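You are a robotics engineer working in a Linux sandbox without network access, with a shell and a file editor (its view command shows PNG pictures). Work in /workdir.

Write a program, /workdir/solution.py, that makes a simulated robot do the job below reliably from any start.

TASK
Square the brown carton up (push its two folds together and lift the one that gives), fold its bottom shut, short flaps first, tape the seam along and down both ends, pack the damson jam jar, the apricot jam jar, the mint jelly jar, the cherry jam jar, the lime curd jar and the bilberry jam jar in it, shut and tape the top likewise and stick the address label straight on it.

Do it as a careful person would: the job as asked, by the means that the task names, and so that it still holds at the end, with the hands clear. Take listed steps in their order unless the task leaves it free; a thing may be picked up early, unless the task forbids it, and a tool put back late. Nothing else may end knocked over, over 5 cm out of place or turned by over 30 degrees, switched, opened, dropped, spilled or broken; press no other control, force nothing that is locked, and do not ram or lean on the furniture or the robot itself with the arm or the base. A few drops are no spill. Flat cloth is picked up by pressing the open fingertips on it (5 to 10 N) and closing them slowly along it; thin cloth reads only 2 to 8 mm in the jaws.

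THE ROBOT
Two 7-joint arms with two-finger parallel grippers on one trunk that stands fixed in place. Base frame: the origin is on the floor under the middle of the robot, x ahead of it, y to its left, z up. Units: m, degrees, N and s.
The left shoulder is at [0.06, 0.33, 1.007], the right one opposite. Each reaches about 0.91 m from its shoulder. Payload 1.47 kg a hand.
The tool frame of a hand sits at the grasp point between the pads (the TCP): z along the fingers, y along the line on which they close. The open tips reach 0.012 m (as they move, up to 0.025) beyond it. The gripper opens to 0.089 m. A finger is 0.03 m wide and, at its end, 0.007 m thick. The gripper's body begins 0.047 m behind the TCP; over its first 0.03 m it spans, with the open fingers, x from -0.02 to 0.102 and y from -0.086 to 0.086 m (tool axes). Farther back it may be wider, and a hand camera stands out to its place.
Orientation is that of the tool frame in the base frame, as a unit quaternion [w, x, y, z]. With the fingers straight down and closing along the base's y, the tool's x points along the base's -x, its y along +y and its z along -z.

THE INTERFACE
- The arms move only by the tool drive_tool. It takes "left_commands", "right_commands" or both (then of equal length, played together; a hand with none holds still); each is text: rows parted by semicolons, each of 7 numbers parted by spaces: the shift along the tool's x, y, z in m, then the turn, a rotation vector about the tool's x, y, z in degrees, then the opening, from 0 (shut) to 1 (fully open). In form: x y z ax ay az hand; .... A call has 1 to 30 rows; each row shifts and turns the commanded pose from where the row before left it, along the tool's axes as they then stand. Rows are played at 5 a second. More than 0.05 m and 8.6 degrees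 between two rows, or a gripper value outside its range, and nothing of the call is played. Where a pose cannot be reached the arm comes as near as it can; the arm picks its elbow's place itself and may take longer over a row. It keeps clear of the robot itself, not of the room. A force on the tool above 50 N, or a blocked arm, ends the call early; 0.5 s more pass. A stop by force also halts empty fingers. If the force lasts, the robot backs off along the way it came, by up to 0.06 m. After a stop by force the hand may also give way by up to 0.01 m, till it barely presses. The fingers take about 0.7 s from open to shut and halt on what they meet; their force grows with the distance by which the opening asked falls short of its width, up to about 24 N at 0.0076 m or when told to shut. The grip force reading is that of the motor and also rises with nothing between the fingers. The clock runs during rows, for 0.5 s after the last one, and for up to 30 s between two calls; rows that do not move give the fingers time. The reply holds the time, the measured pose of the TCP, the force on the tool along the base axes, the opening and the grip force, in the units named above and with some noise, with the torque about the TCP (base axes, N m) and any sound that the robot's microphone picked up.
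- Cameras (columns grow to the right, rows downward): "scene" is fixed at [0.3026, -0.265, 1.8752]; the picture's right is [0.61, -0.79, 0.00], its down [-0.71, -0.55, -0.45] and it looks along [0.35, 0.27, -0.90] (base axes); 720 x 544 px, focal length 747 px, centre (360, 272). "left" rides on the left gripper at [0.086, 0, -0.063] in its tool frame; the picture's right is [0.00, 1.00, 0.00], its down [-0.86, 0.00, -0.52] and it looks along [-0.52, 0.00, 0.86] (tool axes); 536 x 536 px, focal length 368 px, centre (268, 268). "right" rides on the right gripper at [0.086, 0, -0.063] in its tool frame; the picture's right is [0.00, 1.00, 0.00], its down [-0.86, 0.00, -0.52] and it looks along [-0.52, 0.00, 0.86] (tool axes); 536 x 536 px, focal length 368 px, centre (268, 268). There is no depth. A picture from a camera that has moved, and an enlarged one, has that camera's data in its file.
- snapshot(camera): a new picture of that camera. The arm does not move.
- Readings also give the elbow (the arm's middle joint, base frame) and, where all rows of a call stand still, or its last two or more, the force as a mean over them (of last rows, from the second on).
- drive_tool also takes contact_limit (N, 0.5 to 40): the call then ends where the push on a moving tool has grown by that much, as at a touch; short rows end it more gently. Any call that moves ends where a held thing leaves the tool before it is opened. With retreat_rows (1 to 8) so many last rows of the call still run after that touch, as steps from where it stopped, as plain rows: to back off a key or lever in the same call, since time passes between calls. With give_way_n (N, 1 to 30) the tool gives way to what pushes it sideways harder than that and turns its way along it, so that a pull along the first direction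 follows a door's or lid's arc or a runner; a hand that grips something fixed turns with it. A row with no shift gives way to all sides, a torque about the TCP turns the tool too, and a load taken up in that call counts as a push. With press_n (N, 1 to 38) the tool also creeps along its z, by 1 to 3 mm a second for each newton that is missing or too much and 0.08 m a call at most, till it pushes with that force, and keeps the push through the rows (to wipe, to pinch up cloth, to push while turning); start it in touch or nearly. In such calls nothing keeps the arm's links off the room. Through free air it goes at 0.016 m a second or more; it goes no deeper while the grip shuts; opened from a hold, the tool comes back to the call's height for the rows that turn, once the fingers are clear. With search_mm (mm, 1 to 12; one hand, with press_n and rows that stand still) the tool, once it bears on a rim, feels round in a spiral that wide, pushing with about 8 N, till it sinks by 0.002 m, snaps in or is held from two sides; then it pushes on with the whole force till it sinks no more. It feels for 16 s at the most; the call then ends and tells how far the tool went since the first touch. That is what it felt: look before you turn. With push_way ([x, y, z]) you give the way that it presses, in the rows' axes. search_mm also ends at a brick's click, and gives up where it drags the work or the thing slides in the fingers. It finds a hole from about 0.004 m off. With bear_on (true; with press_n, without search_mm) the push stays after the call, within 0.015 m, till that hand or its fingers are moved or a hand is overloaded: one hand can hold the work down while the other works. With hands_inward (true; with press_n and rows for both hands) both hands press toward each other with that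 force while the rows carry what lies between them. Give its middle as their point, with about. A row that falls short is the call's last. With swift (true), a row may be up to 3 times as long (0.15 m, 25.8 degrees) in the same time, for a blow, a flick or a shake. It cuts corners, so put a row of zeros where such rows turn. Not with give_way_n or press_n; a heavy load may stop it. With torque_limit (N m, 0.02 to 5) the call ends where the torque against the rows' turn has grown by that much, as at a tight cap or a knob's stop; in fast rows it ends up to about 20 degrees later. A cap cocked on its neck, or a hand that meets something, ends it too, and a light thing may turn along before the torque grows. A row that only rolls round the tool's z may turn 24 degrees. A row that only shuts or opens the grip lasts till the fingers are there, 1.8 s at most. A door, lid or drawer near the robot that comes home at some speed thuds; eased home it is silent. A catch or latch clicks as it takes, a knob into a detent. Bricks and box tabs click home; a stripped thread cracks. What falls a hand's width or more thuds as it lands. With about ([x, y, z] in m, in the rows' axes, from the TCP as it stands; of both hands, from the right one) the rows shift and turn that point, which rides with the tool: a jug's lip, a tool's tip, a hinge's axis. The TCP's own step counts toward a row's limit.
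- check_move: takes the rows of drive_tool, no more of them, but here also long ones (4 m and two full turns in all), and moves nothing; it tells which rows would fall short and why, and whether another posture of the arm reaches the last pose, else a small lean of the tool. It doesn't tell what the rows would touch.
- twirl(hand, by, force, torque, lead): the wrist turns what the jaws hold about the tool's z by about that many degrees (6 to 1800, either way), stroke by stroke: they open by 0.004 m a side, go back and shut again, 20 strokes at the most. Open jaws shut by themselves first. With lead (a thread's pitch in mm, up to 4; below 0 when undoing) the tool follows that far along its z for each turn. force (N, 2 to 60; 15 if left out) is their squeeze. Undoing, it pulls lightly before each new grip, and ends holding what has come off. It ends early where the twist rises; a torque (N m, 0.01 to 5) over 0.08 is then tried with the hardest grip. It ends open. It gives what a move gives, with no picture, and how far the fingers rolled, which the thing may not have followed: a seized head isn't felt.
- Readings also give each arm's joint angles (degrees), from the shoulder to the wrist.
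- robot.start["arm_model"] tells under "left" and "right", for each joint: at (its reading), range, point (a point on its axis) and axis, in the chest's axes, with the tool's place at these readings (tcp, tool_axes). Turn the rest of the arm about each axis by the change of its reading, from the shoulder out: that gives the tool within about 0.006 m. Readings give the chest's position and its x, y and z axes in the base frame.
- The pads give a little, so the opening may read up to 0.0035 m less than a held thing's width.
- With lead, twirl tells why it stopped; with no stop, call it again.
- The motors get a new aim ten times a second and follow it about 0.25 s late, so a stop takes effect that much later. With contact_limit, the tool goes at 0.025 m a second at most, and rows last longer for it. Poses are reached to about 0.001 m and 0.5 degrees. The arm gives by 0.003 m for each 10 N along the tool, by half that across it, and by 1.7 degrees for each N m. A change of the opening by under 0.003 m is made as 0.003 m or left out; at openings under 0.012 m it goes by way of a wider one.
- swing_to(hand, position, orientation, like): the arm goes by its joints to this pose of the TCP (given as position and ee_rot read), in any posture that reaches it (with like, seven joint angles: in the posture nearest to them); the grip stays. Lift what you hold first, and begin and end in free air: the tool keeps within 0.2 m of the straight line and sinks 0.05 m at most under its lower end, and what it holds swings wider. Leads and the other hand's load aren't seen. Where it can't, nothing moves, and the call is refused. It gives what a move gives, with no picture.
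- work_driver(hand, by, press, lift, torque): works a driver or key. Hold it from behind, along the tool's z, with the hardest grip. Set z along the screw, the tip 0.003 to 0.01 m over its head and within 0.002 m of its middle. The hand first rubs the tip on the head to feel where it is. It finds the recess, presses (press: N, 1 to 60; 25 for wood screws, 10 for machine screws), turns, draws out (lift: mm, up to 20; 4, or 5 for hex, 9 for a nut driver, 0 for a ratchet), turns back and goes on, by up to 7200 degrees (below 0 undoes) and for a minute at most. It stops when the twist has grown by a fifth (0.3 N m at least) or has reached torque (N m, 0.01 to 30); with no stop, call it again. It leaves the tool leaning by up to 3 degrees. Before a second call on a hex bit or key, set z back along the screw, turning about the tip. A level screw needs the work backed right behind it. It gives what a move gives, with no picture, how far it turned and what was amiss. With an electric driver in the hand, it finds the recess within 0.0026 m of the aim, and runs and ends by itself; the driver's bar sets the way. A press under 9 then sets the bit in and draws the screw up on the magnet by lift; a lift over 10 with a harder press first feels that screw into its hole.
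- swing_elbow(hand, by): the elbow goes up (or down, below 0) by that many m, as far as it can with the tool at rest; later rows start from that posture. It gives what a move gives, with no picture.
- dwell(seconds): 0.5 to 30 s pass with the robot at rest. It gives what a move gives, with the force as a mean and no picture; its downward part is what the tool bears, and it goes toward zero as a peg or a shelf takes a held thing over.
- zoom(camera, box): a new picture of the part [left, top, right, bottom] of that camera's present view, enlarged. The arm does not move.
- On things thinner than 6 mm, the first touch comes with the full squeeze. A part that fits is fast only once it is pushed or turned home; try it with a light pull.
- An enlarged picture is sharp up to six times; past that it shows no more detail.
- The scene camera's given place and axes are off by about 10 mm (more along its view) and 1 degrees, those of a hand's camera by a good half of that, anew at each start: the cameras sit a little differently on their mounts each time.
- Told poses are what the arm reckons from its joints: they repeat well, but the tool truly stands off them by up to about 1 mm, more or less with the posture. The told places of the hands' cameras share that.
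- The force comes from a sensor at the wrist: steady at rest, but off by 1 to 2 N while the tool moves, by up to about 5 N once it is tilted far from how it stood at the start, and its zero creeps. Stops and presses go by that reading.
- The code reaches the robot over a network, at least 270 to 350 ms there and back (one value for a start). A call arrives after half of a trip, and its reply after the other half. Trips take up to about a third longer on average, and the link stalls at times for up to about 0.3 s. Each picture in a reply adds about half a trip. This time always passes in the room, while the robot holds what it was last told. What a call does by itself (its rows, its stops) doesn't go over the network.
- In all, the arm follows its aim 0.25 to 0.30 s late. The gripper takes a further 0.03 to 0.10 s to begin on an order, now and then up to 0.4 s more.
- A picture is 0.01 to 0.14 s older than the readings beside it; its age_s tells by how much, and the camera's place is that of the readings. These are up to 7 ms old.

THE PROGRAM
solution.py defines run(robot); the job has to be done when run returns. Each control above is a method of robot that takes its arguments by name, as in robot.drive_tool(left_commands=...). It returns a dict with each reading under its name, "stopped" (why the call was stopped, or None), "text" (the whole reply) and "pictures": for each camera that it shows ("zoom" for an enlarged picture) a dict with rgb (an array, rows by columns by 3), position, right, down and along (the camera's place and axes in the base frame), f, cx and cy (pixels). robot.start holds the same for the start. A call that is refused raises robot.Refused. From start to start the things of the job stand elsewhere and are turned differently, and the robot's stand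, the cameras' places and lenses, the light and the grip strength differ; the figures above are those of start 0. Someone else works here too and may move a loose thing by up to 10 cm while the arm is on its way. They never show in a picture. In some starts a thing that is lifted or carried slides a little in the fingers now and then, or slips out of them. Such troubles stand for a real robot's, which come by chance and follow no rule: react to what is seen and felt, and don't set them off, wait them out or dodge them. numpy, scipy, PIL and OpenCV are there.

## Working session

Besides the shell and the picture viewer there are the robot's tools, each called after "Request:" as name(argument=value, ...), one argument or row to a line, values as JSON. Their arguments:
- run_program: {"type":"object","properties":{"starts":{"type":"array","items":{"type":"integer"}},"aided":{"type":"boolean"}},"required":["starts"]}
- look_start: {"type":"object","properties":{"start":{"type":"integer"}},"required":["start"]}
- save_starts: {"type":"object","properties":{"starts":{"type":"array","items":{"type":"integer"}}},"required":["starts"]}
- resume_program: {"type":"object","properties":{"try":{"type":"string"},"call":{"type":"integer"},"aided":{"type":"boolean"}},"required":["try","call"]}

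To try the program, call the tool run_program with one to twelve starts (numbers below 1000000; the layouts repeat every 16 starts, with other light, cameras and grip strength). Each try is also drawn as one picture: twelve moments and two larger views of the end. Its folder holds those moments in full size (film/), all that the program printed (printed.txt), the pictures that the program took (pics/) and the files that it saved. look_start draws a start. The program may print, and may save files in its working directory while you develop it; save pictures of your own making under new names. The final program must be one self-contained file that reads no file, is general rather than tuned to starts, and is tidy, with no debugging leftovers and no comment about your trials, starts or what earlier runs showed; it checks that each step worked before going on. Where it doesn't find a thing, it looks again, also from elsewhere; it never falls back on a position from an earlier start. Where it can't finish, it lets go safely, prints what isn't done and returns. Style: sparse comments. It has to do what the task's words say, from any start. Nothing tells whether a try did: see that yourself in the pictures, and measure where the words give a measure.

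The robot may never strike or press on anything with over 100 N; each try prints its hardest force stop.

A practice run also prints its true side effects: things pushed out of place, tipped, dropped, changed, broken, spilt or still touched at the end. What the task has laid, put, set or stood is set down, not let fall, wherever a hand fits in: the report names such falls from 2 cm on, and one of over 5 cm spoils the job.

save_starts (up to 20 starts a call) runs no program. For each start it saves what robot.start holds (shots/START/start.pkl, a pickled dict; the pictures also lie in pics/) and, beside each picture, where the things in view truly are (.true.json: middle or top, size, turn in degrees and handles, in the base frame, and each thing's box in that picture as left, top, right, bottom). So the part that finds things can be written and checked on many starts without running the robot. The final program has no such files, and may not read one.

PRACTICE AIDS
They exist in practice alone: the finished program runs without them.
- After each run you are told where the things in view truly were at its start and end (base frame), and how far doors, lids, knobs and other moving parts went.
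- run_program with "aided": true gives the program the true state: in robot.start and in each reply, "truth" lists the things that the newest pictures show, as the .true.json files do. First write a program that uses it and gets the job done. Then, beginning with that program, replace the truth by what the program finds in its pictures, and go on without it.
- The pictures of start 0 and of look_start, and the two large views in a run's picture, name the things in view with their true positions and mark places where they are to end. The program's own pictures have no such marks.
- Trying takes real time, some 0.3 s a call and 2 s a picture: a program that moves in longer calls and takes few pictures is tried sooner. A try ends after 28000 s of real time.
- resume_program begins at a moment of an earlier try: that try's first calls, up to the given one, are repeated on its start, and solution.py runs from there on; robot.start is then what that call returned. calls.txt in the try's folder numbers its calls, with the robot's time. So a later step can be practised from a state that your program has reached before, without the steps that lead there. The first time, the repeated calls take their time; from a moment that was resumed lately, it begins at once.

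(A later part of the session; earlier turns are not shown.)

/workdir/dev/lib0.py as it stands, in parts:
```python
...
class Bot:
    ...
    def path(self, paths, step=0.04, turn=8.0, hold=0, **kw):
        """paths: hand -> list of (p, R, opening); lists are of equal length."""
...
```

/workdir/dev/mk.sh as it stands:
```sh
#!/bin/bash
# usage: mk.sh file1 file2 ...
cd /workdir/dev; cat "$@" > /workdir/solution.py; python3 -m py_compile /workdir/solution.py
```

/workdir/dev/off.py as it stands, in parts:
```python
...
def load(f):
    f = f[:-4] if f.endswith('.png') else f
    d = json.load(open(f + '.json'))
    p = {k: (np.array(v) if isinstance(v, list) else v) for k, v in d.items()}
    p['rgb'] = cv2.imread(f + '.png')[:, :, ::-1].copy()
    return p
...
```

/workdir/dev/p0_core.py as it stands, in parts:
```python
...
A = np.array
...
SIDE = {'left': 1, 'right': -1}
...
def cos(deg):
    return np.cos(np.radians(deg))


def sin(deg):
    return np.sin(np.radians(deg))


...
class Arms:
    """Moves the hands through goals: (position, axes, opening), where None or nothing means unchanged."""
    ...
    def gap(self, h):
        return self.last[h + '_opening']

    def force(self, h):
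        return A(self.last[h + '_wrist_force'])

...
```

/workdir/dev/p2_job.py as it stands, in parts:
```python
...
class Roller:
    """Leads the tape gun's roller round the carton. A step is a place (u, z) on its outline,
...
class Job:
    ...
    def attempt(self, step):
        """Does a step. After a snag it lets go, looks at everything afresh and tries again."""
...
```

```bash
cd /workdir/runs; python - <<'E'
import glob,os,json,time
for d in sorted(glob.glob('05[0-9]_*')+glob.glob('06[0-2]_*')):
    ps=sorted(glob.glob(d+'/pics/*.png'),key=lambda p:int(os.path.basename(p).split('_')[0]))
    ps=[p for p in ps if 'scene' not in p]
    if len(ps)<60: continue
    t=[os.path.getmtime(p) for p in ps]
    end=os.path.getmtime(d+'/.link') if os.path.exists(d+'/.link') else 0
    calls=open(d+'/calls.txt').read().split('\n') if os.path.exists(d+'/calls.txt') else []
    print(d,'total %4.0f min'%((t[-2]-t[0])/60),[os.path.basename(p)[:-4] for p in ps[-3:]],'gaps %.0f %.0f'%(t[-2]-t[-3],t[-1]-t[-2]),'after %.0f'%(end-t[-1]),calls[-2] if calls else 'NO CALLS', time.strftime('%H:%M',time.gmtime(t[-2])))
E
nproc; free -g | head -2
```

```text
050_start13 total    0 min ['455_right', '458_left', '476_left'] gaps 0 0 after 0 421 1065.5 s snapshot 00:00
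050_start14 total    0 min ['391_left', '392_right', '395_left'] gaps 0 0 after 1798265604 NO CALLS 00:00
050_start15 total    0 min ['382_right', '385_left', '405_left'] gaps 0 0 after 0 354 891.8 s snapshot 00:00
050_start28 total    0 min ['477_left', '478_right', '481_right'] gaps 0 0 after 0 428 1029.0 s snapshot 00:00
051_start10 total    0 min ['533_left', '534_right', '538_left'] gaps 0 0 after 1798269985 NO CALLS 00:00
051_start11 total    0 min ['539_right', '542_left', '547_left'] gaps 0 0 after 0 492 1180.9 s snapshot 00:00
051_start13 total    0 min ['633_right', '637_right', '640_right'] gaps 0 0 after 0 589 1403.7 s snapshot 00:00
051_start28 total    0 min ['469_right', '472_left', '491_left'] gaps 0 0 after 0 437 1076.3 s snapshot 00:00
051_start52 total    0 min ['448_right', '451_left', '470_left'] gaps 0 0 after 0 414 1050.7 s snapshot 00:00
051_start55 total    0 min ['498_right', '501_left', '520_left'] gaps 0 0 after 0 466 1155.4 s snapshot 00:00
052_start100 total    0 min ['444_right', '447_left', '474_left'] gaps 0 0 after 0 420 1077.5 s snapshot 00:00
052_start101 total    0 min ['423_right', '426_left', '454_left'] gaps 0 0 after 0 401 1006.0 s snapshot 00:00
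052_start102 total    0 min ['418_right', '421_left', '449_left'] gaps 0 0 after 0 395 1014.0 s snapshot 00:00
052_start103 total    0 min ['397_right', '400_left', '426_left'] gaps 0 0 after 0 374 960.5 s snapshot 00:00
052_start104 total    0 min ['364_right', '368_left', '396_left'] gaps 0 0 after 0 347 873.3 s snapshot 00:00
052_start105 total    0 min ['436_right', '438_left', '439_right'] gaps 0 0 after 0 393 912.8 s snapshot 00:00
052_start106 total    0 min ['427_right', '430_left', '459_left'] gaps 0 0 after 0 406 1016.2 s snapshot 00:00
052_start107 total    0 min ['528_right', '531_left', '559_left'] gaps 0 0 after 0 503 1246.7 s snapshot 00:00
056_start108 total    0 min ['400_right', '403_left', '430_left'] gaps 0 0 after 0 378 956.5 s snapshot 00:00
056_start109 total    0 min ['401_right', '404_left', '431_left'] gaps 0 0 after 0 379 967.4 s snapshot 00:00
056_start110 total    0 min ['431_right', '434_left', '462_left'] gaps 0 0 after 0 408 1023.4 s snapshot 00:00
056_start111 total    0 min ['555_right', '558_left', '585_left'] gaps 0 0 after 0 528 1328.5 s snapshot 00:00
056_start112 total    0 min ['496_right', '499_left', '526_left'] gaps 0 0 after 0 471 1191.0 s snapshot 00:00
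056_start113 total    0 min ['475_right', '478_left', '506_left'] gaps 0 0 after 0 451 1087.3 s snapshot 00:00
056_start114 total    0 min ['435_right', '438_left', '466_left'] gaps 0 0 after 0 411 1045.2 s snapshot 00:00
056_start115 total    0 min ['394_left', '395_right', '398_left'] gaps 0 0 after 0 370 922.4 s snapshot 00:00
059_start116 total    0 min ['582_right', '585_left', '612_left'] gaps 0 0 after 0 552 1416.5 s drive_tool 00:00
059_start117 total    0 min ['439_right', '442_left', '472_left'] gaps 0 0 after 0 417 1015.6 s drive_tool 00:00
059_start118 total    0 min ['400_right', '403_left', '431_left'] gaps 0 0 after 0 379 935.8 s drive_tool 00:00
059_start119 total    0 min ['512_right', '516_left', '543_left'] gaps 0 0 after 0 484 1192.5 s drive_tool 00:00
059_start120 total    0 min ['350_right', '354_right', '357_right'] gaps 0 0 after 0 318 717.5 s drive_tool 00:00
059_start121 total    0 min ['502_right', '505_left', '533_left'] gaps 0 0 after 0 476 1199.0 s drive_tool 00:00
059_start122 total    0 min ['423_right', '427_left', '456_left'] gaps 0 0 after 0 402 995.8 s drive_tool 00:00
059_start123 total    0 min ['412_right', '415_left', '441_left'] gaps 0 0 after 0 386 990.0 s drive_tool 00:00
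059_start124 total    0 min ['405_right', '409_right', '412_right'] gaps 0 0 after 0 370 801.1 s drive_tool 00:00
059_start125 total    0 min ['414_right', '417_left', '443_left'] gaps 0 0 after 0 389 991.6 s drive_tool 00:00
059_start126 total    0 min ['450_right', '453_left', '481_left'] gaps 0 0 after 0 425 1087.9 s drive_tool 00:00
059_start127 total    0 min ['475_right', '478_left', '505_left'] gaps 0 0 after 0 449 1068.8 s drive_tool 00:00
061_start116 total    0 min ['316_right', '328_left', '329_right'] gaps 0 0 after 0 281 679.9 s snapshot 00:00
061_start117 total    0 min ['287_right', '298_left', '299_right'] gaps 0 0 after 0 254 608.3 s snapshot 00:00
061_start127 total    0 min ['331_right', '343_left', '344_right'] gaps 0 0 after 0 297 694.9 s snapshot 00:00
062_start128 total    0 min ['631_left', '632_right', '635_right'] gaps 0 0 after 0 576 1447.4 s drive_tool 00:00
062_start129 total    0 min ['434_right', '437_left', '464_left'] gaps 0 0 after 0 409 1036.7 s drive_tool 00:00
062_start130 total    0 min ['440_right', '443_left', '470_left'] gaps 0 0 after 0 414 1075.3 s drive_tool 00:00
062_start131 total    0 min ['398_right', '402_left', '429_left'] gaps 0 0 after 0 375 966.4 s drive_tool 00:00
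062_start132 total    0 min ['452_right', '455_left', '482_left'] gaps 0 0 after 0 426 1100.2 s drive_tool 00:00
062_start133 total    0 min ['449_left', '450_right', '453_left'] gaps 0 0 after 1798295792 NO CALLS 00:00
062_start134 total    0 min ['401_right', '405_left', '433_left'] gaps 0 0 after 0 380 956.4 s drive_tool 00:00
062_start135 total    0 min ['430_right', '433_left', '459_left'] gaps 0 0 after 0 405 1035.2 s drive_tool 00:00
062_start136 total    0 min ['403_right', '407_left', '435_left'] gaps 0 0 after 0 383 976.9 s drive_tool 00:00
062_start137 total    0 min ['412_right', '415_left', '444_left'] gaps 0 0 after 0 390 1003.7 s drive_tool 00:00
062_start138 total    0 min ['458_right', '461_left', '489_left'] gaps 0 0 after 0 432 1133.3 s drive_tool 00:00
062_start139 total    0 min ['446_left', '447_right', '450_left'] gaps 0 0 after 1798291966 NO CALLS 00:00
2
               total        used        free      shared  buff/cache   available
Mem:               3           0           3           0           0           3
```

```bash
cd /workdir/runs; python - <<'E'
import glob,os,json,time
for d in sorted(glob.glob('04[2-9]_*')+glob.glob('05[0-9]_*')+glob.glob('06[0-2]_*')):
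    ss=sorted(glob.glob(d+'/state_*.pkl'))
    if len(ss)<18: continue
    t=[os.path.getmtime(p) for p in ss]
    end=os.path.getmtime(d+'/log.txt')
    print(d,len(ss),'total %4.0f min'%((t[-1]-t[0])/60),'last steps',[round(b-a) for a,b in zip(t[-5:],t[-4:]+[end])], time.strftime('%H:%M',time.gmtime(t[-1])))
E
```

```text
042_start22 20 total   15 min last steps [21, 38, 111, 227, 267] 03:16
043_start32 19 total   26 min last steps [17, 48, 145, 712, 18] 03:59
043_start34 19 total   16 min last steps [21, 46, 132, 72, 3] 03:50
043_start35 19 total   16 min last steps [16, 51, 133, 69, 3] 03:49
044_start49 19 total   36 min last steps [18, 42, 139, 1202, 33] 04:41
044_start53 19 total   16 min last steps [19, 46, 132, 80, 3] 04:21
044_start55 18 total   14 min last steps [26, 18, 45, 121, 1983] 04:19
044_start56 19 total   17 min last steps [14, 51, 139, 91, 3] 04:21
049_start10 21 total   16 min last steps [29, 14, 47, 135, 115] 05:43
049_start52 21 total   17 min last steps [31, 15, 43, 142, 76] 05:45
049_start9 21 total   15 min last steps [26, 19, 59, 139, 68] 05:42
050_start13 21 total   20 min last steps [31, 19, 46, 360, 492] 06:09
050_start14 21 total   16 min last steps [29, 16, 44, 135, 429] 06:06
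050_start15 21 total   16 min last steps [37, 20, 48, 147, 77] 06:06
050_start28 20 total   14 min last steps [31, 30, 19, 45, 300] 06:03
051_start10 21 total   37 min last steps [158, 29, 92, 583, 706] 07:14
051_start11 21 total   29 min last steps [50, 32, 90, 306, 711] 07:06
051_start13 20 total   28 min last steps [52, 47, 28, 403, 932] 07:06
051_start28 21 total   33 min last steps [57, 26, 89, 315, 614] 07:10
051_start52 21 total   32 min last steps [57, 25, 91, 298, 243] 07:09
051_start55 21 total   34 min last steps [54, 28, 84, 607, 244] 07:12
052_start100 21 total   31 min last steps [54, 32, 93, 278, 360] 08:18
052_start101 21 total   31 min last steps [52, 32, 93, 303, 176] 08:17
052_start102 21 total   31 min last steps [54, 28, 93, 305, 338] 08:17
052_start103 21 total   31 min last steps [63, 36, 94, 337, 171] 08:15
052_start104 21 total   28 min last steps [58, 36, 98, 307, 951] 08:13
052_start106 21 total   32 min last steps [60, 35, 99, 298, 350] 08:17
052_start107 21 total   37 min last steps [59, 29, 98, 445, 1278] 08:23
056_start108 21 total   23 min last steps [36, 28, 63, 137, 77] 10:06
056_start109 21 total   23 min last steps [47, 25, 59, 137, 81] 10:06
056_start110 21 total   24 min last steps [36, 18, 43, 134, 274] 10:06
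056_start111 21 total   26 min last steps [77, 15, 42, 135, 164] 10:10
056_start112 21 total   24 min last steps [24, 15, 41, 134, 151] 10:09
056_start113 21 total   23 min last steps [23, 16, 39, 126, 146] 10:08
056_start114 21 total   24 min last steps [40, 17, 41, 131, 148] 10:07
056_start115 21 total   21 min last steps [40, 25, 58, 133, 257] 10:06
```

```bash
cd /workdir/runs; grep -n "=== STEP 20" -A32 052_start107/log.txt | cut -c1-300; cat ../dev/b.sh; cat ../dev/p3_dev.py | sed -n 1,140p; cat ../dev/st.py | cut -c1-300 | head -20
```

```text
554:=== STEP 20 stick the label on stick_label after call 471
555-[472 t=1172] drive rest:260<lay_label:1418 | L 0.420 0.330 1.120 F(0.2 -0.1 0.5) T(0.03 0.04 0.00) o=88.9 J(14 -23 -10 114 -4 88 4) | R 0.421 -0.330 1.122 F(0.0 -0.4 -0.1) T(0.06 0.01 -0.01) o=88.9 J(21 -23 -16 113 -6 89 6) 
556-[473 t=1174] drive look_down:940<lay_label:1419 | L 0.578 0.427 0.977 F(-0.1 0.1 1.1) T(0.04 0.02 -0.02) o=88.9 J(14 -7 -26 135 9 21 -20) 
557-[474 t=1174] snaps look_down:941<lay_label:1419 left Bb=90 Bt=90 Bw=88 Ft=90 Rt=90 tilt 90
558-VISION find_label [0.62  0.427 1.084 1.536]
559-[475 t=1179] drive travel:1077<lay_label:1435 | L 0.514 0.433 0.850 F(-0.1 -0.3 1.2) T(0.14 0.05 0.00) o=53.6 J(40 11 -68 148 114 53 -44) 
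560-[476 t=1181] drive lay_label:1436<stick_label:1462 | L 0.563 0.434 0.839 F(-0.5 0.0 1.1) T(0.11 0.02 -0.02) o=53.6 J(35 24 -60 140 120 59 -39) 
561-[477 t=1183] drive lay_label:1437<stick_label:1462 | L 0.563 0.434 0.840 F(-2.7 -0.1 3.9) T(0.14 -0.03 -0.01) o=0.4 J(35 23 -60 140 120 59 -39) 
562-[478 t=1188] drive lay_label:1438<stick_label:1462 | L 0.493 0.433 1.010 F(-0.6 0.1 0.7) T(0.09 -0.03 -0.03) o=0.4 J(20 -34 -40 153 66 19 -1) 
563-[479 t=1192] drive travel:1077<lay_label:1441 | L 0.532 0.067 0.961 F(-0.7 0.0 1.2) T(0.13 0.02 0.02) o=0.4 J(36 -2 -6 131 146 11 -49) 
564-[480 t=1197] drive lay_label:1442<stick_label:1462 | L 0.493 0.077 0.872 F(-0.6 -0.1 1.0) T(0.13 -0.01 0.03) o=0.4 J(35 3 -6 143 162 26 -66) 
565-[481 t=1200] drive travel:1077<lay_label:1443 | R 0.580 -0.061 0.910 F(0.0 0.1 -0.2) T(0.00 0.01 0.00) o=0.0 J(28 18 -6 108 26 45 20) 
566-[482 t=1202] drive press_label:1410<lay_label:1444 | R 0.579 0.040 0.877 F(-0.1 -0.1 -0.4) T(0.04 -0.01 -0.01) o=0.0 J(36 28 -5 99 25 41 29) 
567-[483 t=1205] drive press_label:1411<lay_label:1444 | R 0.579 0.040 0.869 F(-0.4 -0.1 0.3) T(0.04 -0.03 -0.01) o=0.0 J(36 29 -5 99 26 40 29) TOUCH
568-[484 t=1206] drive press_label:1413<lay_label:1444 | R 0.579 0.040 0.869 F(-1.4 -0.8 2.7) T(0.05 -0.01 0.00) o=0.0 J(36 29 -5 99 26 40 29) 
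569-[485 t=1208] drive lay_label:1445<stick_label:1462 | L 0.492 0.077 0.872 F(-0.4 -0.1 0.9) T(0.13 0.01 0.02) o=11.9 J(35 3 -6 143 162 26 -66) 
570-[486 t=1210] drive lay_label:1447<stick_label:1462 | L 0.468 0.084 0.887 F(-0.6 -0.2 0.6) T(0.11 -0.04 0.04) o=11.9 J(35 -4 -5 147 163 24 -67) 
571-[487 t=1213] drive lay_label:1448<stick_label:1462 | L 0.484 0.290 1.003 F(-0.1 0.0 0.4) T(0.01 -0.01 0.00) o=11.9 J(137 -47 -93 89 133 -88 -45) 
572-[488 t=1214] drive stick_label:1464<attempt:1490 | R 0.578 0.039 0.896 F(-0.7 -0.4 -0.2) T(0.06 -0.10 -0.02) o=0.0 J(37 26 -6 98 24 43 31) 
573-[489 t=1216] drive press_label:1410<stick_label:1465 | R 0.543 0.048 0.875 F(0.1 -0.2 -0.4) T(0.05 0.02 0.01) o=0.0 J(39 24 -4 106 25 37 32) 
574-[490 t=1218] drive press_label:1411<stick_label:1465 | R 0.544 0.049 0.869 F(-0.3 -0.2 0.7) T(0.05 -0.06 -0.01) o=0.0 J(39 24 -4 106 25 37 31) TOUCH
575-[491 t=1220] drive press_label:1413<stick_label:1465 | R 0.544 0.049 0.869 F(-1.2 -0.8 2.7) T(0.04 -0.03 0.00) o=0.0 J(39 24 -4 106 25 36 31) 
576-[492 t=1221] drive stick_label:1464<attempt:1490 | R 0.544 0.048 0.897 F(-0.2 0.0 -0.3) T(0.03 -0.03 0.00) o=0.0 J(39 22 -5 105 23 39 33) 
577-[493 t=1222] drive press_label:1410<stick_label:1465 | R 0.506 0.058 0.875 F(-0.1 0.0 -0.5) T(0.04 -0.02 0.00) o=0.0 J(42 20 -3 113 24 34 35) 
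578-[494 t=1225] drive press_label:1411<stick_label:1465 | R 0.507 0.058 0.869 F(-0.1 -0.6 0.6) T(0.11 0.00 0.00) o=0.0 J(41 20 -3 113 24 33 34) TOUCH
579-[495 t=1226] drive press_label:1413<stick_label:1465 | R 0.507 0.058 0.869 F(-0.8 -1.1 2.6) T(0.11 0.02 0.01) o=0.0 J(41 20 -3 113 24 33 34) 
580-[496 t=1228] drive stick_label:1466<attempt:1490 | R 0.507 0.057 0.945 F(-0.2 -0.1 -0.3) T(0.03 -0.02 -0.01) o=0.0 J(42 14 -4 109 19 43 40) 
581-[497 t=1232] drive rest:260<seen_label:1453 | L 0.419 0.330 1.120 F(-0.4 0.0 0.6) T(0.00 -0.05 0.01) o=88.9 J(121 -26 -91 84 154 -94 -153) | R 0.419 -0.330 1.119 F(-0.4 -0.7 -0.4) T(0.10 -0.02 -0.01) o=88.9 J(28 -24 -21 114 -8 89 9) 
582-[498 t=1238] swing rest:265<seen_label:1453 | L 0.420 0.330 1.120 F(-0.1 -0.3 0.4) T(0.06 -0.02 0.01) o=88.9 J(0 -22 -0 113 0 88 -0) 
583-[499 t=1240] swing rest:265<seen_label:1453 | R 0.420 -0.331 1.120 F(-0.2 -0.6 0.0) T(0.10 -0.02 -0.01) o=88.9 J(0 -22 -0 114 -0 88 0) 
584-[500 t=1243] drive look_down:940<seen_label:1454 | L 0.505 0.056 1.046 F(0.1 0.4 1.2) T(-0.01 0.05 -0.05) o=88.9 J(3 -11 32 124 -19 41 48) 
585-[501 t=1243] snaps look_down:941<seen_label:1454 left Bb=90 Bt=90 Bw=88 Ft=90 Lt=90 Lw=92 Rt=90 Rw=92 tilt 90
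586-VISION find_label [  0.546   0.055 -14.777   1.51 ]
#!/bin/bash
# b.sh "config line" [extra.py] : dev build
cd /workdir/dev; sed "s/^#CONFIG/$1/" p3_dev.py | sed "/^#EXTRA/r ${2:-/dev/null}" | cat p0_core.py p1_vision.py p2_job.py - > /workdir/solution.py; python3 -m py_compile /workdir/solution.py


import glob, os, pickle, sys, time, traceback, json
RESUME = FORCE = None
FIRST, LAST = 0, 99
#CONFIG
LOG = []


def fmt(v, k=3):
    return ' '.join('%.*f' % (k, x) for x in v)


def log(*a):
    with open('log.txt', 'a') as f:
        print(*a, file=f)


def truth_line(T):
    s = []
    for n, t in T.items():
        if 'now' in t:
            w = n.split()[2:]
            s.append('%s%s=%.0f' % (w[0][0].upper(), w[1][0], t['now']))
    s.sort()
    if 'brown carton inside' in T: s.append('in %s yaw %s' % (T['brown carton inside']['top'], T['brown carton inside']['yaw']))
    if 'red tape gun' in T and T['red tape gun']['centre'][2] > 0.775: s.append('gun %s tilt %s' % (T['red tape gun']['centre'], T['red tape gun']['tilt']))
    if 'brown carton' in T: s.append('tilt %s' % T['brown carton'].get('tilt'))
    return ' '.join(s)


_call = Arms.call
def call(self, name, **kw):
    self.n = CALLS[0] = getattr(self, 'n', 0) + 1
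    who = [f.name + ':' + str(f.lineno) for f in traceback.extract_stack()[:-1] if f.name not in ('go', 'move', 'both', 'snap', 'view', 'run', '<listcomp>', '<lambda>')][-2:]
    try:
        r = _call(self, name, **kw)
    except Exception as e:
        log('[%d]' % self.n, name, who, 'REFUSED', str(e)[:200]); raise
    L = self.last
    s = '[%d t=%.0f] %s %s' % (self.n, L['clock'], name[:5], '<'.join(who[::-1]))
    if name == 'snapshot':
        T = {t['name']: t for t in r.get('truth', [])}
        self.truth = T
        s += ' ' + kw['camera'] + ' ' + truth_line(T)
        if T: json.dump(T, open('truth_%03d.json' % self.n, 'w'))
    else:
        for h in SIDE:
            if h + '_commands' in kw or kw.get('hand') == h or norm(self.force(h)) > 7:
                s += ' | %s %s F(%s) T(%s) o=%.1f J(%s)' % (h[0].upper(), fmt(L[h + '_position']), fmt(self.force(h), 1), fmt(L[h + '_torque'], 2), 1000 * self.gap(h), fmt(L[h + '_joint angles'], 0))
        known = ('clock', 'left_', 'right_', 'chest', 'left joints', 'right joints')
        s += ' ' + ' '.join('TOUCH' if 'as much as was asked' in l else l[:170] for l in r['text'].split('\n') if l and not l.startswith(known))
    log(s)
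    return r
Arms.call = call


def true_carton(job, state, hands):
    T = job.arms.truth
    t = T['brown carton inside']
    if state == 'tube':
        yaw = wrap(t['yaw'] + 90)
        return np.r_[place([[0.045, 0, 0]], [*t['top'][:2], yaw])[0, :2], yaw]
    return np.r_[t['top'][:2], job.carton[2] + wrap(t['yaw'] - job.carton[2], 180)]


_find = Job.find_carton
def find_carton(self):
    state = self.state
    expected = self.carton.copy()
    try:
        return _find(self)
    finally:
        try: true = true_carton(self, state, SIDE)
        except Exception: true = self.carton
        log('CARTON', state, self.arms.n, 2, 'height', self.height, 'expected', fmt(expected), 'true', fmt(true), 'err', fmt((self.carton - true) * [1000, 1000, 1], 1))
Job.find_carton = find_carton
_init = Snag.__init__
def snag_init(self, *a):
    _init(self, *a); f = traceback.extract_stack()[-2]
    log('SNAG', a, f.name, f.lineno)
Snag.__init__ = snag_init
CALLS = [0]
def logged(name):
    f = globals()[name]
    def g(*a, **k):
        r = f(*a, **k); log('VISION', name, np.array2string(np.hstack(r), precision=3) if r is not None and not isinstance(r, float) and (not isinstance(r, tuple) or r[0] is not None) else r); return r
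    globals()[name] = g
for _n in ('find_tube', 'taped_share', 'find_label', 'find_flat', 'find_gun'): logged(_n)


_fp = Job.follow_packed
def follow_packed(self, views):
    seen = [[c for c, _ in find_lids(v, PACKED_LID)] for v in views]
    r = _fp(self, views)
    log('PACKED', [sum(any(norm(c - p) < 0.025 for c in s) for s in seen) for p in self.packed.values()], r, ' '.join('%.0f,%.0f' % tuple(1000 * ((p - level(self.carton, 0)) @ rot(Z, self.carton[2]))[:2]) for p in self.packed.values()))
    return r
Job.follow_packed = follow_packed
_hg = hub_gauge
GAUGE = [None]
def hub_gauge(view, gun):
    g = _hg(view, gun); r0 = g(view); log('HUB0', fmt(1000 * r0, 1))
    def h(v):
        r = g(v); log('HUB %.1f' % (1000 * np.sort(abs(r - r0))[-2])); return r
    GAUGE[0] = h
    return h
_lv = Roller.leave
def leave(self):
    _lv(self); log('OFFSET', fmt(1000 * self.offset, 1), self.step); GAUGE[0](View(self.arms.snap('right'), 'right', 0.022, np.zeros(6)))
Roller.leave = leave
#EXTRA

def run(robot):
    job = Job(robot)
    first = 0
    if FORCE:
        d = pickle.load(open('/workdir/runs/%s/state_%02d.pkl' % FORCE[:2], 'rb'))
        job.__dict__.update(d['job']); job.arms.n, first = FORCE[2], d['k']
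    elif robot.start['clock'] > 0:
        for f in glob.glob('/workdir/runs/*/state_*.pkl'):
            if '/%03d_' % RESUME in f:
                d = pickle.load(open(f, 'rb'))
                if norm(A(d['at']) - np.r_[robot.start['left_position'], robot.start['right_position']]) < 0.001 and abs(d['clock'] - robot.start['clock']) < 3:
                    job.__dict__.update(d['job']); job.arms.aim, job.arms.n, first = d['aim'], d['n'], d['k']
        assert first, 'no state'
    for k, (name, step) in list(enumerate(job.steps()))[first:LAST + 1]:
        L = job.arms.last
        pickle.dump(dict(job={a: b for a, b in job.__dict__.items() if a != 'arms'}, aim=job.arms.aim, n=getattr(job.arms, 'n', 0), k=k,
                         at=np.r_[L['left_position'], L['right_position']], clock=L['clock']), open('state_%02d.pkl' % k, 'wb'))
        log('=== STEP', k, name, getattr(step, '__name__', ''), 'after call', getattr(job.arms, 'n', 0))
        try:
            def forced():
                if not job.retries: raise Snag('forced')
                step()
            job.attempt(forced if FORCE and k == first else step)
        except Exception as e:
            log(traceback.format_exc())
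            print('FAILED step', k, name, repr(e)[:200], 'call', job.arms.n)
            job.arms.snap('scene')
            return
STATE = dict(mounts={"left": A([0.00092, -0.00071, -0.0083, -0.00165, -0.00454, 9e-05]), "right": A([-0.0008, -0.00071, 0.00347, 0.00459, -0.00777, 0.00352])}, gun=A([0.8198, -0.4322, -0.25]), label=A([0.659, 0.4207, 6.935]), card=A([[0.9272, -0.144, 0.74], [0.8633, 0.26, 0.74]]), work=A([0.6, 0.01,
```

```bash
cd /workdir/dev
cat > x8.py <<'E'


import time, traceback, pickle
_call = Arms.call
def call(self, name, **kw):
    t0, c0 = time.time(), self.last['clock']
    who = [f.name + ':' + str(f.lineno) for f in traceback.extract_stack()[:-1] if f.name not in ('go', 'move', 'both', 'snap', 'view', 'run', '<listcomp>', '<lambda>')][-1:]
    r = _call(self, name, **kw)
    with open('log.txt', 'a') as f:
        print('t=%.0f %s %s sim %.1f wall %.1f' % (self.last['clock'], name[:5], who, self.last['clock'] - c0, time.time() - t0),
              *['%s %s F%s J%s o%.0f' % (h[0], A(self.last[h + '_position']).round(3), self.force(h).round(1), A(self.last[h + '_joint angles']).round().astype(int), 1000 * self.gap(h)) for h in SIDE if h + '_commands' in kw or kw.get('hand') == h], str(r.get('stopped'))[:30], file=f)
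    return r
Arms.call = call
#EXTRA

def run(robot):
    job = Job(robot)
    d = pickle.load(open('/workdir/runs/052_start107/state_20.pkl', 'rb'))
    vars(job).update(d['job'])
    job.arms.aim = d['aim']
    job.attempt(job.stick_label)
    job.arms.call('dwell', seconds=2)
    print('labelled')
E
./mk.sh p0_core.py p1_vision.py p2_job.py x8.py; python - <<'E'
import pickle
d=pickle.load(open('/workdir/runs/052_start107/state_20.pkl','rb'))
print({k:(v if k not in('spots','packed','mounts') else '..') for k,v in d['job'].items()}, d['n'], d['clock'])
E
sed -n 469,473p ../runs/052_start107/calls.txt
```

```text
{'mounts': '..', 'jars': {}, 'packed': '..', 'work': array([ 5.55e-01,  1.00e-02, -1.50e+01]), 'gun': array([ 0.76957298, -0.38276793,  0.        ]), 'gun_home': array([ 0.76957298, -0.38276793,  0.        ]), 'label': array([0.61984193, 0.42805146, 0.93725897]), 'carton': array([ 5.51838400e-01,  1.21632000e-02, -1.46146974e+01]), 'height': 0.7925, 'state': 'shut', 'retries': 1, 'flat': array([ 0.59664   ,  0.069856  , 11.42957523]), 'card': array([[ 0.91434322, -0.06      ,  0.74      ],
       [ 0.87087583,  0.356     ,  0.74      ]]), 'spots': '..'} 471 1163.9
469 1163.9 s drive_tool
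470 1164.2 s snapshot
471 1164.8 s snapshot
472 1171.5 s drive_tool
473 1173.8 s drive_tool
```

Request:
resume_program(
  try="052_start107",
  call=471,
  aided=true,
)

```text
start 107: the program ran to its end; ended at 1245 s after 32 calls; force stops 0; side effects: none; picture: runs/064_start107/film.png
truly, at the start (base frame, m): brown carton middle [0.579, 0.151, 0.742], turned -79.0 degrees; damson jam jar middle [0.482, 0.353, 0.772], turned 134.0 degrees; brown carton inside top [0.535, 0.142, 0.828], turned -79.0 degrees; apricot jam jar middle [0.813, 0.154, 0.772], turned 55.0 degrees; mint jelly jar middle [0.773, 0.297, 0.772], turned 29.0 degrees; cherry jam jar middle [0.471, -0.196, 0.772], turned 80.0 degrees; lime curd jar middle [0.692, -0.223, 0.772], turned -71.0 degrees; bilberry jam jar middle [0.772, -0.194, 0.772], turned -4.0 degrees; address label middle [0.619, 0.427, 0.816], turned -89.0 degrees; brown carton back bottom flap middle [0.52, -0.034, 0.752], turned to 0.0 degrees (shut 90.0, open 0.0); brown carton left bottom flap middle [0.484, 0.168, 0.749], turned to 0.0 degrees (shut 90.0, open 0.0); brown carton front bottom flap middle [0.487, 0.133, 0.742], turned to 0.0 degrees (shut 90.0, open 0.0); brown carton back wall middle [0.612, -0.015, 0.752], turned to 178.0 degrees (shut 90.0, open 0.0); brown carton left wall middle [0.572, 0.186, 0.749], turned to 2.0 degrees (shut 90.0, open 0.0); brown carton back top flap middle [0.704, 0.003, 0.752], turned to 0.0 degrees (shut 90.0, open 0.0); brown carton left top flap middle [0.66, 0.203, 0.749], turned to 0.0 degrees (shut 90.0, open 0.0)
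truly, at the end (base frame, m): brown carton middle [0.527, -0.072, 0.792], turned 165.0 degrees; address label middle [0.544, 0.054, 0.845], turned -105.0 degrees; brown carton right top flap middle [0.474, 0.03, 0.839], turned to 89.8 degrees (shut 90.0, open 0.0); brown carton back top flap middle [0.564, 0.053, 0.843], turned to 90.1 degrees (shut 90.0, open 0.0); red tape gun middle [0.629, -0.334, 0.769], turned 0.0 degrees; label feeder middle [0.645, 0.427, 0.777], turned -89.0 degrees; brown carton front top flap middle [0.538, -0.03, 0.843], turned to 90.1 degrees (shut 90.0, open 0.0); brown carton back wall middle [0.575, 0.095, 0.792], turned to 88.4 degrees (shut 90.0, open 0.0); brown carton right wall middle [0.433, 0.042, 0.792], turned to 91.6 degrees (shut 90.0, open 0.0)
truly, parts that move: brown carton back bottom flap turns from 90 (shut) to 0 (open) degrees: 0 at the start, -33.3 to 90.3 on the way, 90 at the end; brown carton left bottom flap turns from 90 (shut) to 0 (open) degrees: 0 at the start, 0 to 96 on the way, 89.7 at the end; brown carton front bottom flap turns from 90 (shut) to 0 (open) degrees: 0 at the start, -33.2 to 90.3 on the way, 90 at the end; brown carton back wall turns from 90 (shut) to 0 (open) degrees: 178 at the start, 45.5 to 178 on the way, 88.4 at the end; brown carton left wall turns from 90 (shut) to 0 (open) degrees: 2 at the start, 2 to 134.5 on the way, 91.6 at the end; brown carton back top flap turns from 90 (shut) to 0 (open) degrees: 0 at the start, -33.1 to 90.3 on the way, 90.1 at the end; brown carton left top flap turns from 90 (shut) to 0 (open) degrees: 0 at the start, -0.7 to 96 on the way, 89.8 at the end; brown carton front top flap turns from 90 (shut) to 0 (open) degrees: 0 at the start, -32.3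 to 90.3 on the way, 90.1 at the end
labelled
```

```bash
cd /workdir/runs; cut -c1-230 064_start107/log.txt
```

```text
t=1169 drive ['rest:281'] sim 4.5 wall 13.3 l [0.42 0.33 1.12] F[-0.2  0.   0.4] J[ 14 -22 -10 114  -4  88   4] o89 r [ 0.421 -0.33   1.122] F[ 0.1  0.5 -0.3] J[ 21 -23 -16 113  -6  89   6] o89 None
t=1172 drive ['look_down:987'] sim 2.3 wall 6.2 l [0.578 0.427 0.978] F[-0.2  0.   1. ] J[ 14  -7 -26 134   8  22 -19] o89 None
t=1172 snaps ['look_down:988'] sim 0.0 wall 2.2 None
t=1176 drive ['travel:1146'] sim 4.7 wall 13.5 l [0.513 0.435 0.849] F[-0.5 -0.1  1.2] J[ 40  11 -67 148 113  54 -44] o54 None
t=1178 drive ['lay_label:1566'] sim 2.2 wall 6.0 l [0.564 0.435 0.839] F[-0.6  0.3  0.9] J[ 34  24 -60 140 119  60 -39] o54 None
t=1181 drive ['lay_label:1567'] sim 2.3 wall 9.8 l [0.564 0.435 0.84 ] F[-0.2 -0.6  3.9] J[ 34  23 -60 140 119  59 -39] o0 None
t=1185 drive ['lay_label:1568'] sim 4.5 wall 23.7 l [0.493 0.434 1.01 ] F[-0.5  0.   1. ] J[ 20 -34 -40 152  66  20  -1] o0 None
t=1189 drive ['travel:1146'] sim 3.7 wall 18.7 l [0.533 0.067 0.961] F[-0.6 -0.3  1.2] J[ 36  -2  -6 132 146  12 -49] o0 None
t=1194 drive ['lay_label:1572'] sim 5.3 wall 29.9 l [0.492 0.078 0.871] F[-0.6 -0.2  1.2] J[ 35   3  -6 143 162  26 -66] o0 None
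t=1198 drive ['travel:1146'] sim 3.3 wall 21.4 r [ 0.579 -0.06   0.911] F[-0.1  0.1 -0.4] J[ 28  17  -6 108  26  45  21] o0 None
t=1200 drive ['press_label:1540'] sim 2.1 wall 13.9 r [0.579 0.04  0.877] F[-0.3 -0.2 -0.7] J[36 28 -5 99 25 41 29] o0 None
t=1202 drive ['press_label:1541'] sim 2.6 wall 16.6 r [0.579 0.04  0.869] F[-0.5 -0.4  0.9] J[36 29 -5 99 26 40 29] o0 stopped in row 9 (right hand):
t=1203 drive ['press_label:1543'] sim 1.1 wall 7.4 r [0.579 0.04  0.869] F[-1.  -0.6  2.5] J[36 29 -5 99 26 40 29] o0 None
t=1205 drive ['lay_label:1575'] sim 1.9 wall 10.7 l [0.492 0.078 0.872] F[-0.5  0.6  1.9] J[ 35   2  -6 143 162  26 -66] o12 None
t=1207 drive ['lay_label:1577'] sim 2.1 wall 11.5 l [0.467 0.084 0.887] F[-0.7  0.2  1.1] J[ 35  -4  -5 147 163  24 -67] o12 None
t=1211 drive ['lay_label:1579'] sim 3.3 wall 17.9 l [0.483 0.29  1.003] F[-0.1  0.1  0.4] J[137 -46 -94  89 134 -88 -46] o12 None
t=1212 drive ['stick_label:1595'] sim 1.2 wall 80.1 r [0.579 0.04  0.897] F[-0.3  0.  -0.3] J[37 27 -6 98 24 43 31] o0 None
t=1214 drive ['press_label:1540'] sim 1.7 wall 45.9 r [0.543 0.048 0.875] F[-0.4 -0.6 -0.4] J[ 39  24  -4 106  25  37  32] o0 None
t=1216 drive ['press_label:1541'] sim 2.5 wall 10.0 r [0.544 0.048 0.869] F[-0.2 -0.3  0.9] J[ 39  24  -4 107  25  36  31] o0 stopped in row 8 (right hand):
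t=1217 drive ['press_label:1543'] sim 1.1 wall 5.6 r [0.544 0.048 0.869] F[-0.8 -0.6  2.6] J[ 39  24  -4 107  25  36  31] o0 None
t=1218 drive ['stick_label:1595'] sim 1.2 wall 47.9 r [0.543 0.048 0.897] F[-0.5 -0.4 -0.2] J[ 39  22  -5 106  23  39  33] o0 None
t=1220 drive ['press_label:1540'] sim 1.7 wall 46.5 r [0.506 0.058 0.875] F[-0.1 -0.3 -0.4] J[ 42  20  -3 113  24  34  35] o0 None
t=1222 drive ['press_label:1541'] sim 2.4 wall 9.8 r [0.506 0.058 0.869] F[-0.5  0.   1. ] J[ 41  20  -3 113  24  33  34] o0 stopped in row 8 (right hand):
t=1224 drive ['press_label:1543'] sim 1.1 wall 6.2 r [0.506 0.058 0.869] F[-1.3 -0.8  3.1] J[ 41  20  -3 113  24  33  34] o0 None
t=1225 drive ['stick_label:1597'] sim 1.3 wall 27.5 r [0.506 0.058 0.946] F[-0.2 -0.4 -0.5] J[ 42  14  -5 108  19  43  40] o0 None
t=1229 drive ['rest:281'] sim 4.1 wall 33.2 l [0.42 0.33 1.12] F[0.3 0.  0.4] J[ 120  -26  -92   84  154  -94 -154] o89 r [ 0.421 -0.329  1.121] F[-0.3  0.2 -0.4] J[ 28 -24 -21 113  -8  89   9] o89 None
t=1235 swing ['swing:270'] sim 5.6 wall 36.4 l [0.42  0.33  1.119] F[0.  0.2 0.6] J[  0 -22   0 114   0  88   0] o89 None
t=1236 swing ['swing:270'] sim 1.7 wall 26.5 r [ 0.42 -0.33  1.12] F[-0.1 -0.3  0. ] J[  0 -22   0 114   0  88   0] o89 None
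t=1239 drive ['look_down:987'] sim 2.7 wall 22.4 l [0.506 0.055 1.046] F[-0.3  0.5  0.7] J[  3 -10  32 123 -19  42  48] o89 None
t=1239 snaps ['look_down:988'] sim 0.0 wall 17.2 None
t=1242 drive ['rest:281'] sim 3.3 wall 21.6 l [0.419 0.33  1.121] F[ 0.2 -0.4  0.3] J[  0 -22   0 114   0  88   0] o89 r [ 0.42 -0.33  1.12] F[-0.3 -0.3 -0.1] J[  0 -22   0 113   0  89   0] o89 None
t=1245 dwell ['<module>:74'] sim 2.9 wall 16.5 None
```

```bash
cd /workdir/runs
python - <<'E'
import glob,os,json,time,numpy as np
for d in sorted(glob.glob('04[2-9]_*')+glob.glob('05[0-6]_*')):
    ss=sorted(glob.glob(d+'/state_*.pkl'))
    if len(ss)<18: continue
    t=[os.path.getmtime(p) for p in ss]
    end=os.path.getmtime(d+'/log.txt')
    w=[round(b-a) for a,b in zip(t[-3:],t[-2:]+[end])]
    fs=sorted(glob.glob(d+'/truth_*.json'))
    if not fs: continue
    T=json.load(open(fs[-1]))
    if 'address label' not in T or 'brown carton inside' not in T: print(d,w,'no truth',list(T)[:3]); continue
    L=T['address label']; C=T['brown carton inside']
    c=np.array(C['top'][:2]); yaw=np.radians(C['yaw']-180)
    r=np.array(L['centre'][:2])-c
    u=r@[np.cos(yaw),np.sin(yaw)]; v=r@[-np.sin(yaw),np.cos(yaw)]
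    print(d,w,'u %.1f v %.1f'%(1000*u,1000*v),'z',L['centre'][2],'yaw',L.get('yaw'),C['yaw'],'size',L.get('size'),'tilt',L.get('tilt'), [ (n.split()[2][0]+n.split()[3][0],x['now']) for n,x in T.items() if 'now' in x and 'top' in n])
E
```

```text
042_start22 [111, 227, 267] no truth ['brown carton', 'address label', 'brown carton right top flap']
043_start32 [145, 712, 18] no truth ['brown carton', 'address label', 'brown carton right top flap']
043_start34 [132, 72, 3] no truth ['brown carton', 'address label', 'brown carton right top flap']
043_start35 [133, 69, 3] no truth ['brown carton', 'address label', 'label feeder']
044_start49 [139, 1202, 33] no truth ['brown carton', 'address label', 'label feeder']
044_start53 [132, 80, 3] no truth ['brown carton', 'address label', 'label feeder']
044_start55 [45, 121, 1983] no truth ['brown carton', 'address label', 'brown carton right top flap']
044_start56 [139, 91, 3] no truth ['brown carton', 'address label', 'label feeder']
049_start10 [47, 135, 115] no truth ['brown carton', 'address label', 'label feeder']
049_start52 [43, 142, 76] no truth ['brown carton', 'address label', 'brown carton right top flap']
049_start9 [59, 139, 68] no truth ['brown carton', 'address label', 'label feeder']
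050_start13 [46, 360, 492] no truth ['brown carton', 'address label', 'red tape gun']
050_start14 [44, 135, 429] u -1.5 v 334.0 z 0.816 yaw -90.0 165.0 size [0.076, 0.114, 0.0] tilt 0 [('bt', 90.3), ('rt', 90.0), ('lt', 90.0)]
050_start15 [48, 147, 77] no truth ['brown carton', 'address label', 'brown carton right top flap']
050_start28 [19, 45, 300] u -94.3 v 398.2 z 0.816 yaw -74.0 165.0 size [0.076, 0.114, 0.0] tilt 0 [('bt', 52.6), ('ft', 52.4), ('rt', 88.4)]
051_start10 [92, 583, 706] u -109.1 v 325.9 z 0.816 yaw -90.0 165.0 size [0.076, 0.114, 0.0] tilt 0 [('bt', 90.3), ('rt', 90.0), ('ft', 90.2)]
051_start11 [90, 306, 711] no truth ['brown carton', 'address label', 'brown carton right top flap']
051_start13 [28, 403, 932] no truth ['brown carton', 'damson jam jar', 'address label']
051_start28 [89, 315, 614] no truth ['brown carton', 'address label', 'label feeder']
051_start52 [91, 298, 243] no truth ['brown carton', 'address label', 'brown carton right top flap']
051_start55 [84, 607, 244] no truth ['brown carton', 'address label', 'brown carton right top flap']
052_start100 [93, 278, 360] no truth ['brown carton', 'address label', 'brown carton right top flap']
052_start101 [93, 303, 176] no truth ['brown carton', 'address label', 'label feeder']
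052_start102 [93, 305, 338] no truth ['brown carton', 'address label', 'brown carton right top flap']
052_start103 [94, 337, 171] no truth ['brown carton', 'address label', 'brown carton right top flap']
052_start104 [98, 307, 951] no truth ['brown carton', 'address label', 'label feeder']
052_start106 [99, 298, 350] no truth ['brown carton', 'address label', 'label feeder']
052_start107 [98, 445, 1278] no truth ['brown carton', 'address label', 'brown carton right top flap']
056_start108 [63, 137, 77] no truth ['brown carton', 'address label', 'label feeder']
056_start109 [59, 137, 81] no truth ['brown carton', 'address label', 'brown carton right top flap']
056_start110 [43, 134, 274] no truth ['brown carton', 'address label', 'brown carton right top flap']
056_start111 [42, 135, 164] no truth ['brown carton', 'address label', 'brown carton right top flap']
056_start112 [41, 134, 151] no truth ['brown carton', 'address label', 'brown carton right top flap']
056_start113 [39, 126, 146] no truth ['brown carton', 'address label', 'label feeder']
056_start114 [41, 131, 148] no truth ['brown carton', 'address label', 'brown carton right top flap']
056_start115 [58, 133, 257] no truth ['brown carton', 'address label', 'brown carton front top flap']
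```

```bash
cd /workdir/runs; python - <<'E'
import glob,os,json,time,numpy as np
rows=[]
for d in sorted(glob.glob('04[2-9]_*')+glob.glob('05[0-6]_*')):
    ss=sorted(glob.glob(d+'/state_*.pkl'))
    if len(ss)<18: continue
    t=[os.path.getmtime(p) for p in ss]
    end=os.path.getmtime(d+'/log.txt')
    w=[round(b-a) for a,b in zip(t[-3:],t[-2:]+[end])]
    if d[:3] in('043','044') and len(ss)==19: lab=w[1]; tape=w[0]
    elif len(ss)==21 or d[:3]=='042': lab=w[2]; tape=w[1]
    else: continue
    fs=sorted(glob.glob(d+'/truth_*.json'))
    T=json.load(open(fs[-1]))
    L=T.get('address label'); F=T.get('brown carton back top flap')
    if not L or not F or L['centre'][2]<0.83: continue
    c=np.array(F['centre'][:2]); yaw=np.radians(wrap:=((F['yaw']+90)%180-90))
    r=np.array(L['centre'][:2])-c
    u=r@[np.cos(yaw),np.sin(yaw)]; v=r@[-np.sin(yaw),np.cos(yaw)]
    rows.append((lab/min(tape,300),d,lab,tape,'u %.1f v %.1f'%(1000*u,1000*v),'z',L['centre'][2],F['centre'][2],'yaw',L.get('yaw'),F['yaw'],'size',L.get('size'),F.get('size'),'tilt',L.get('tilt'), [ (n.split()[2][0]+n.split()[3][0],x['now']) for n,x in T.items() if 'now' in x and 'top' in n]))
for r in sorted(rows): print('%.1f'%r[0],*r[1:])
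E
```

```text
Traceback (most recent call last):
  File "<stdin>", line 16, in <module>
KeyError: 'yaw'
```

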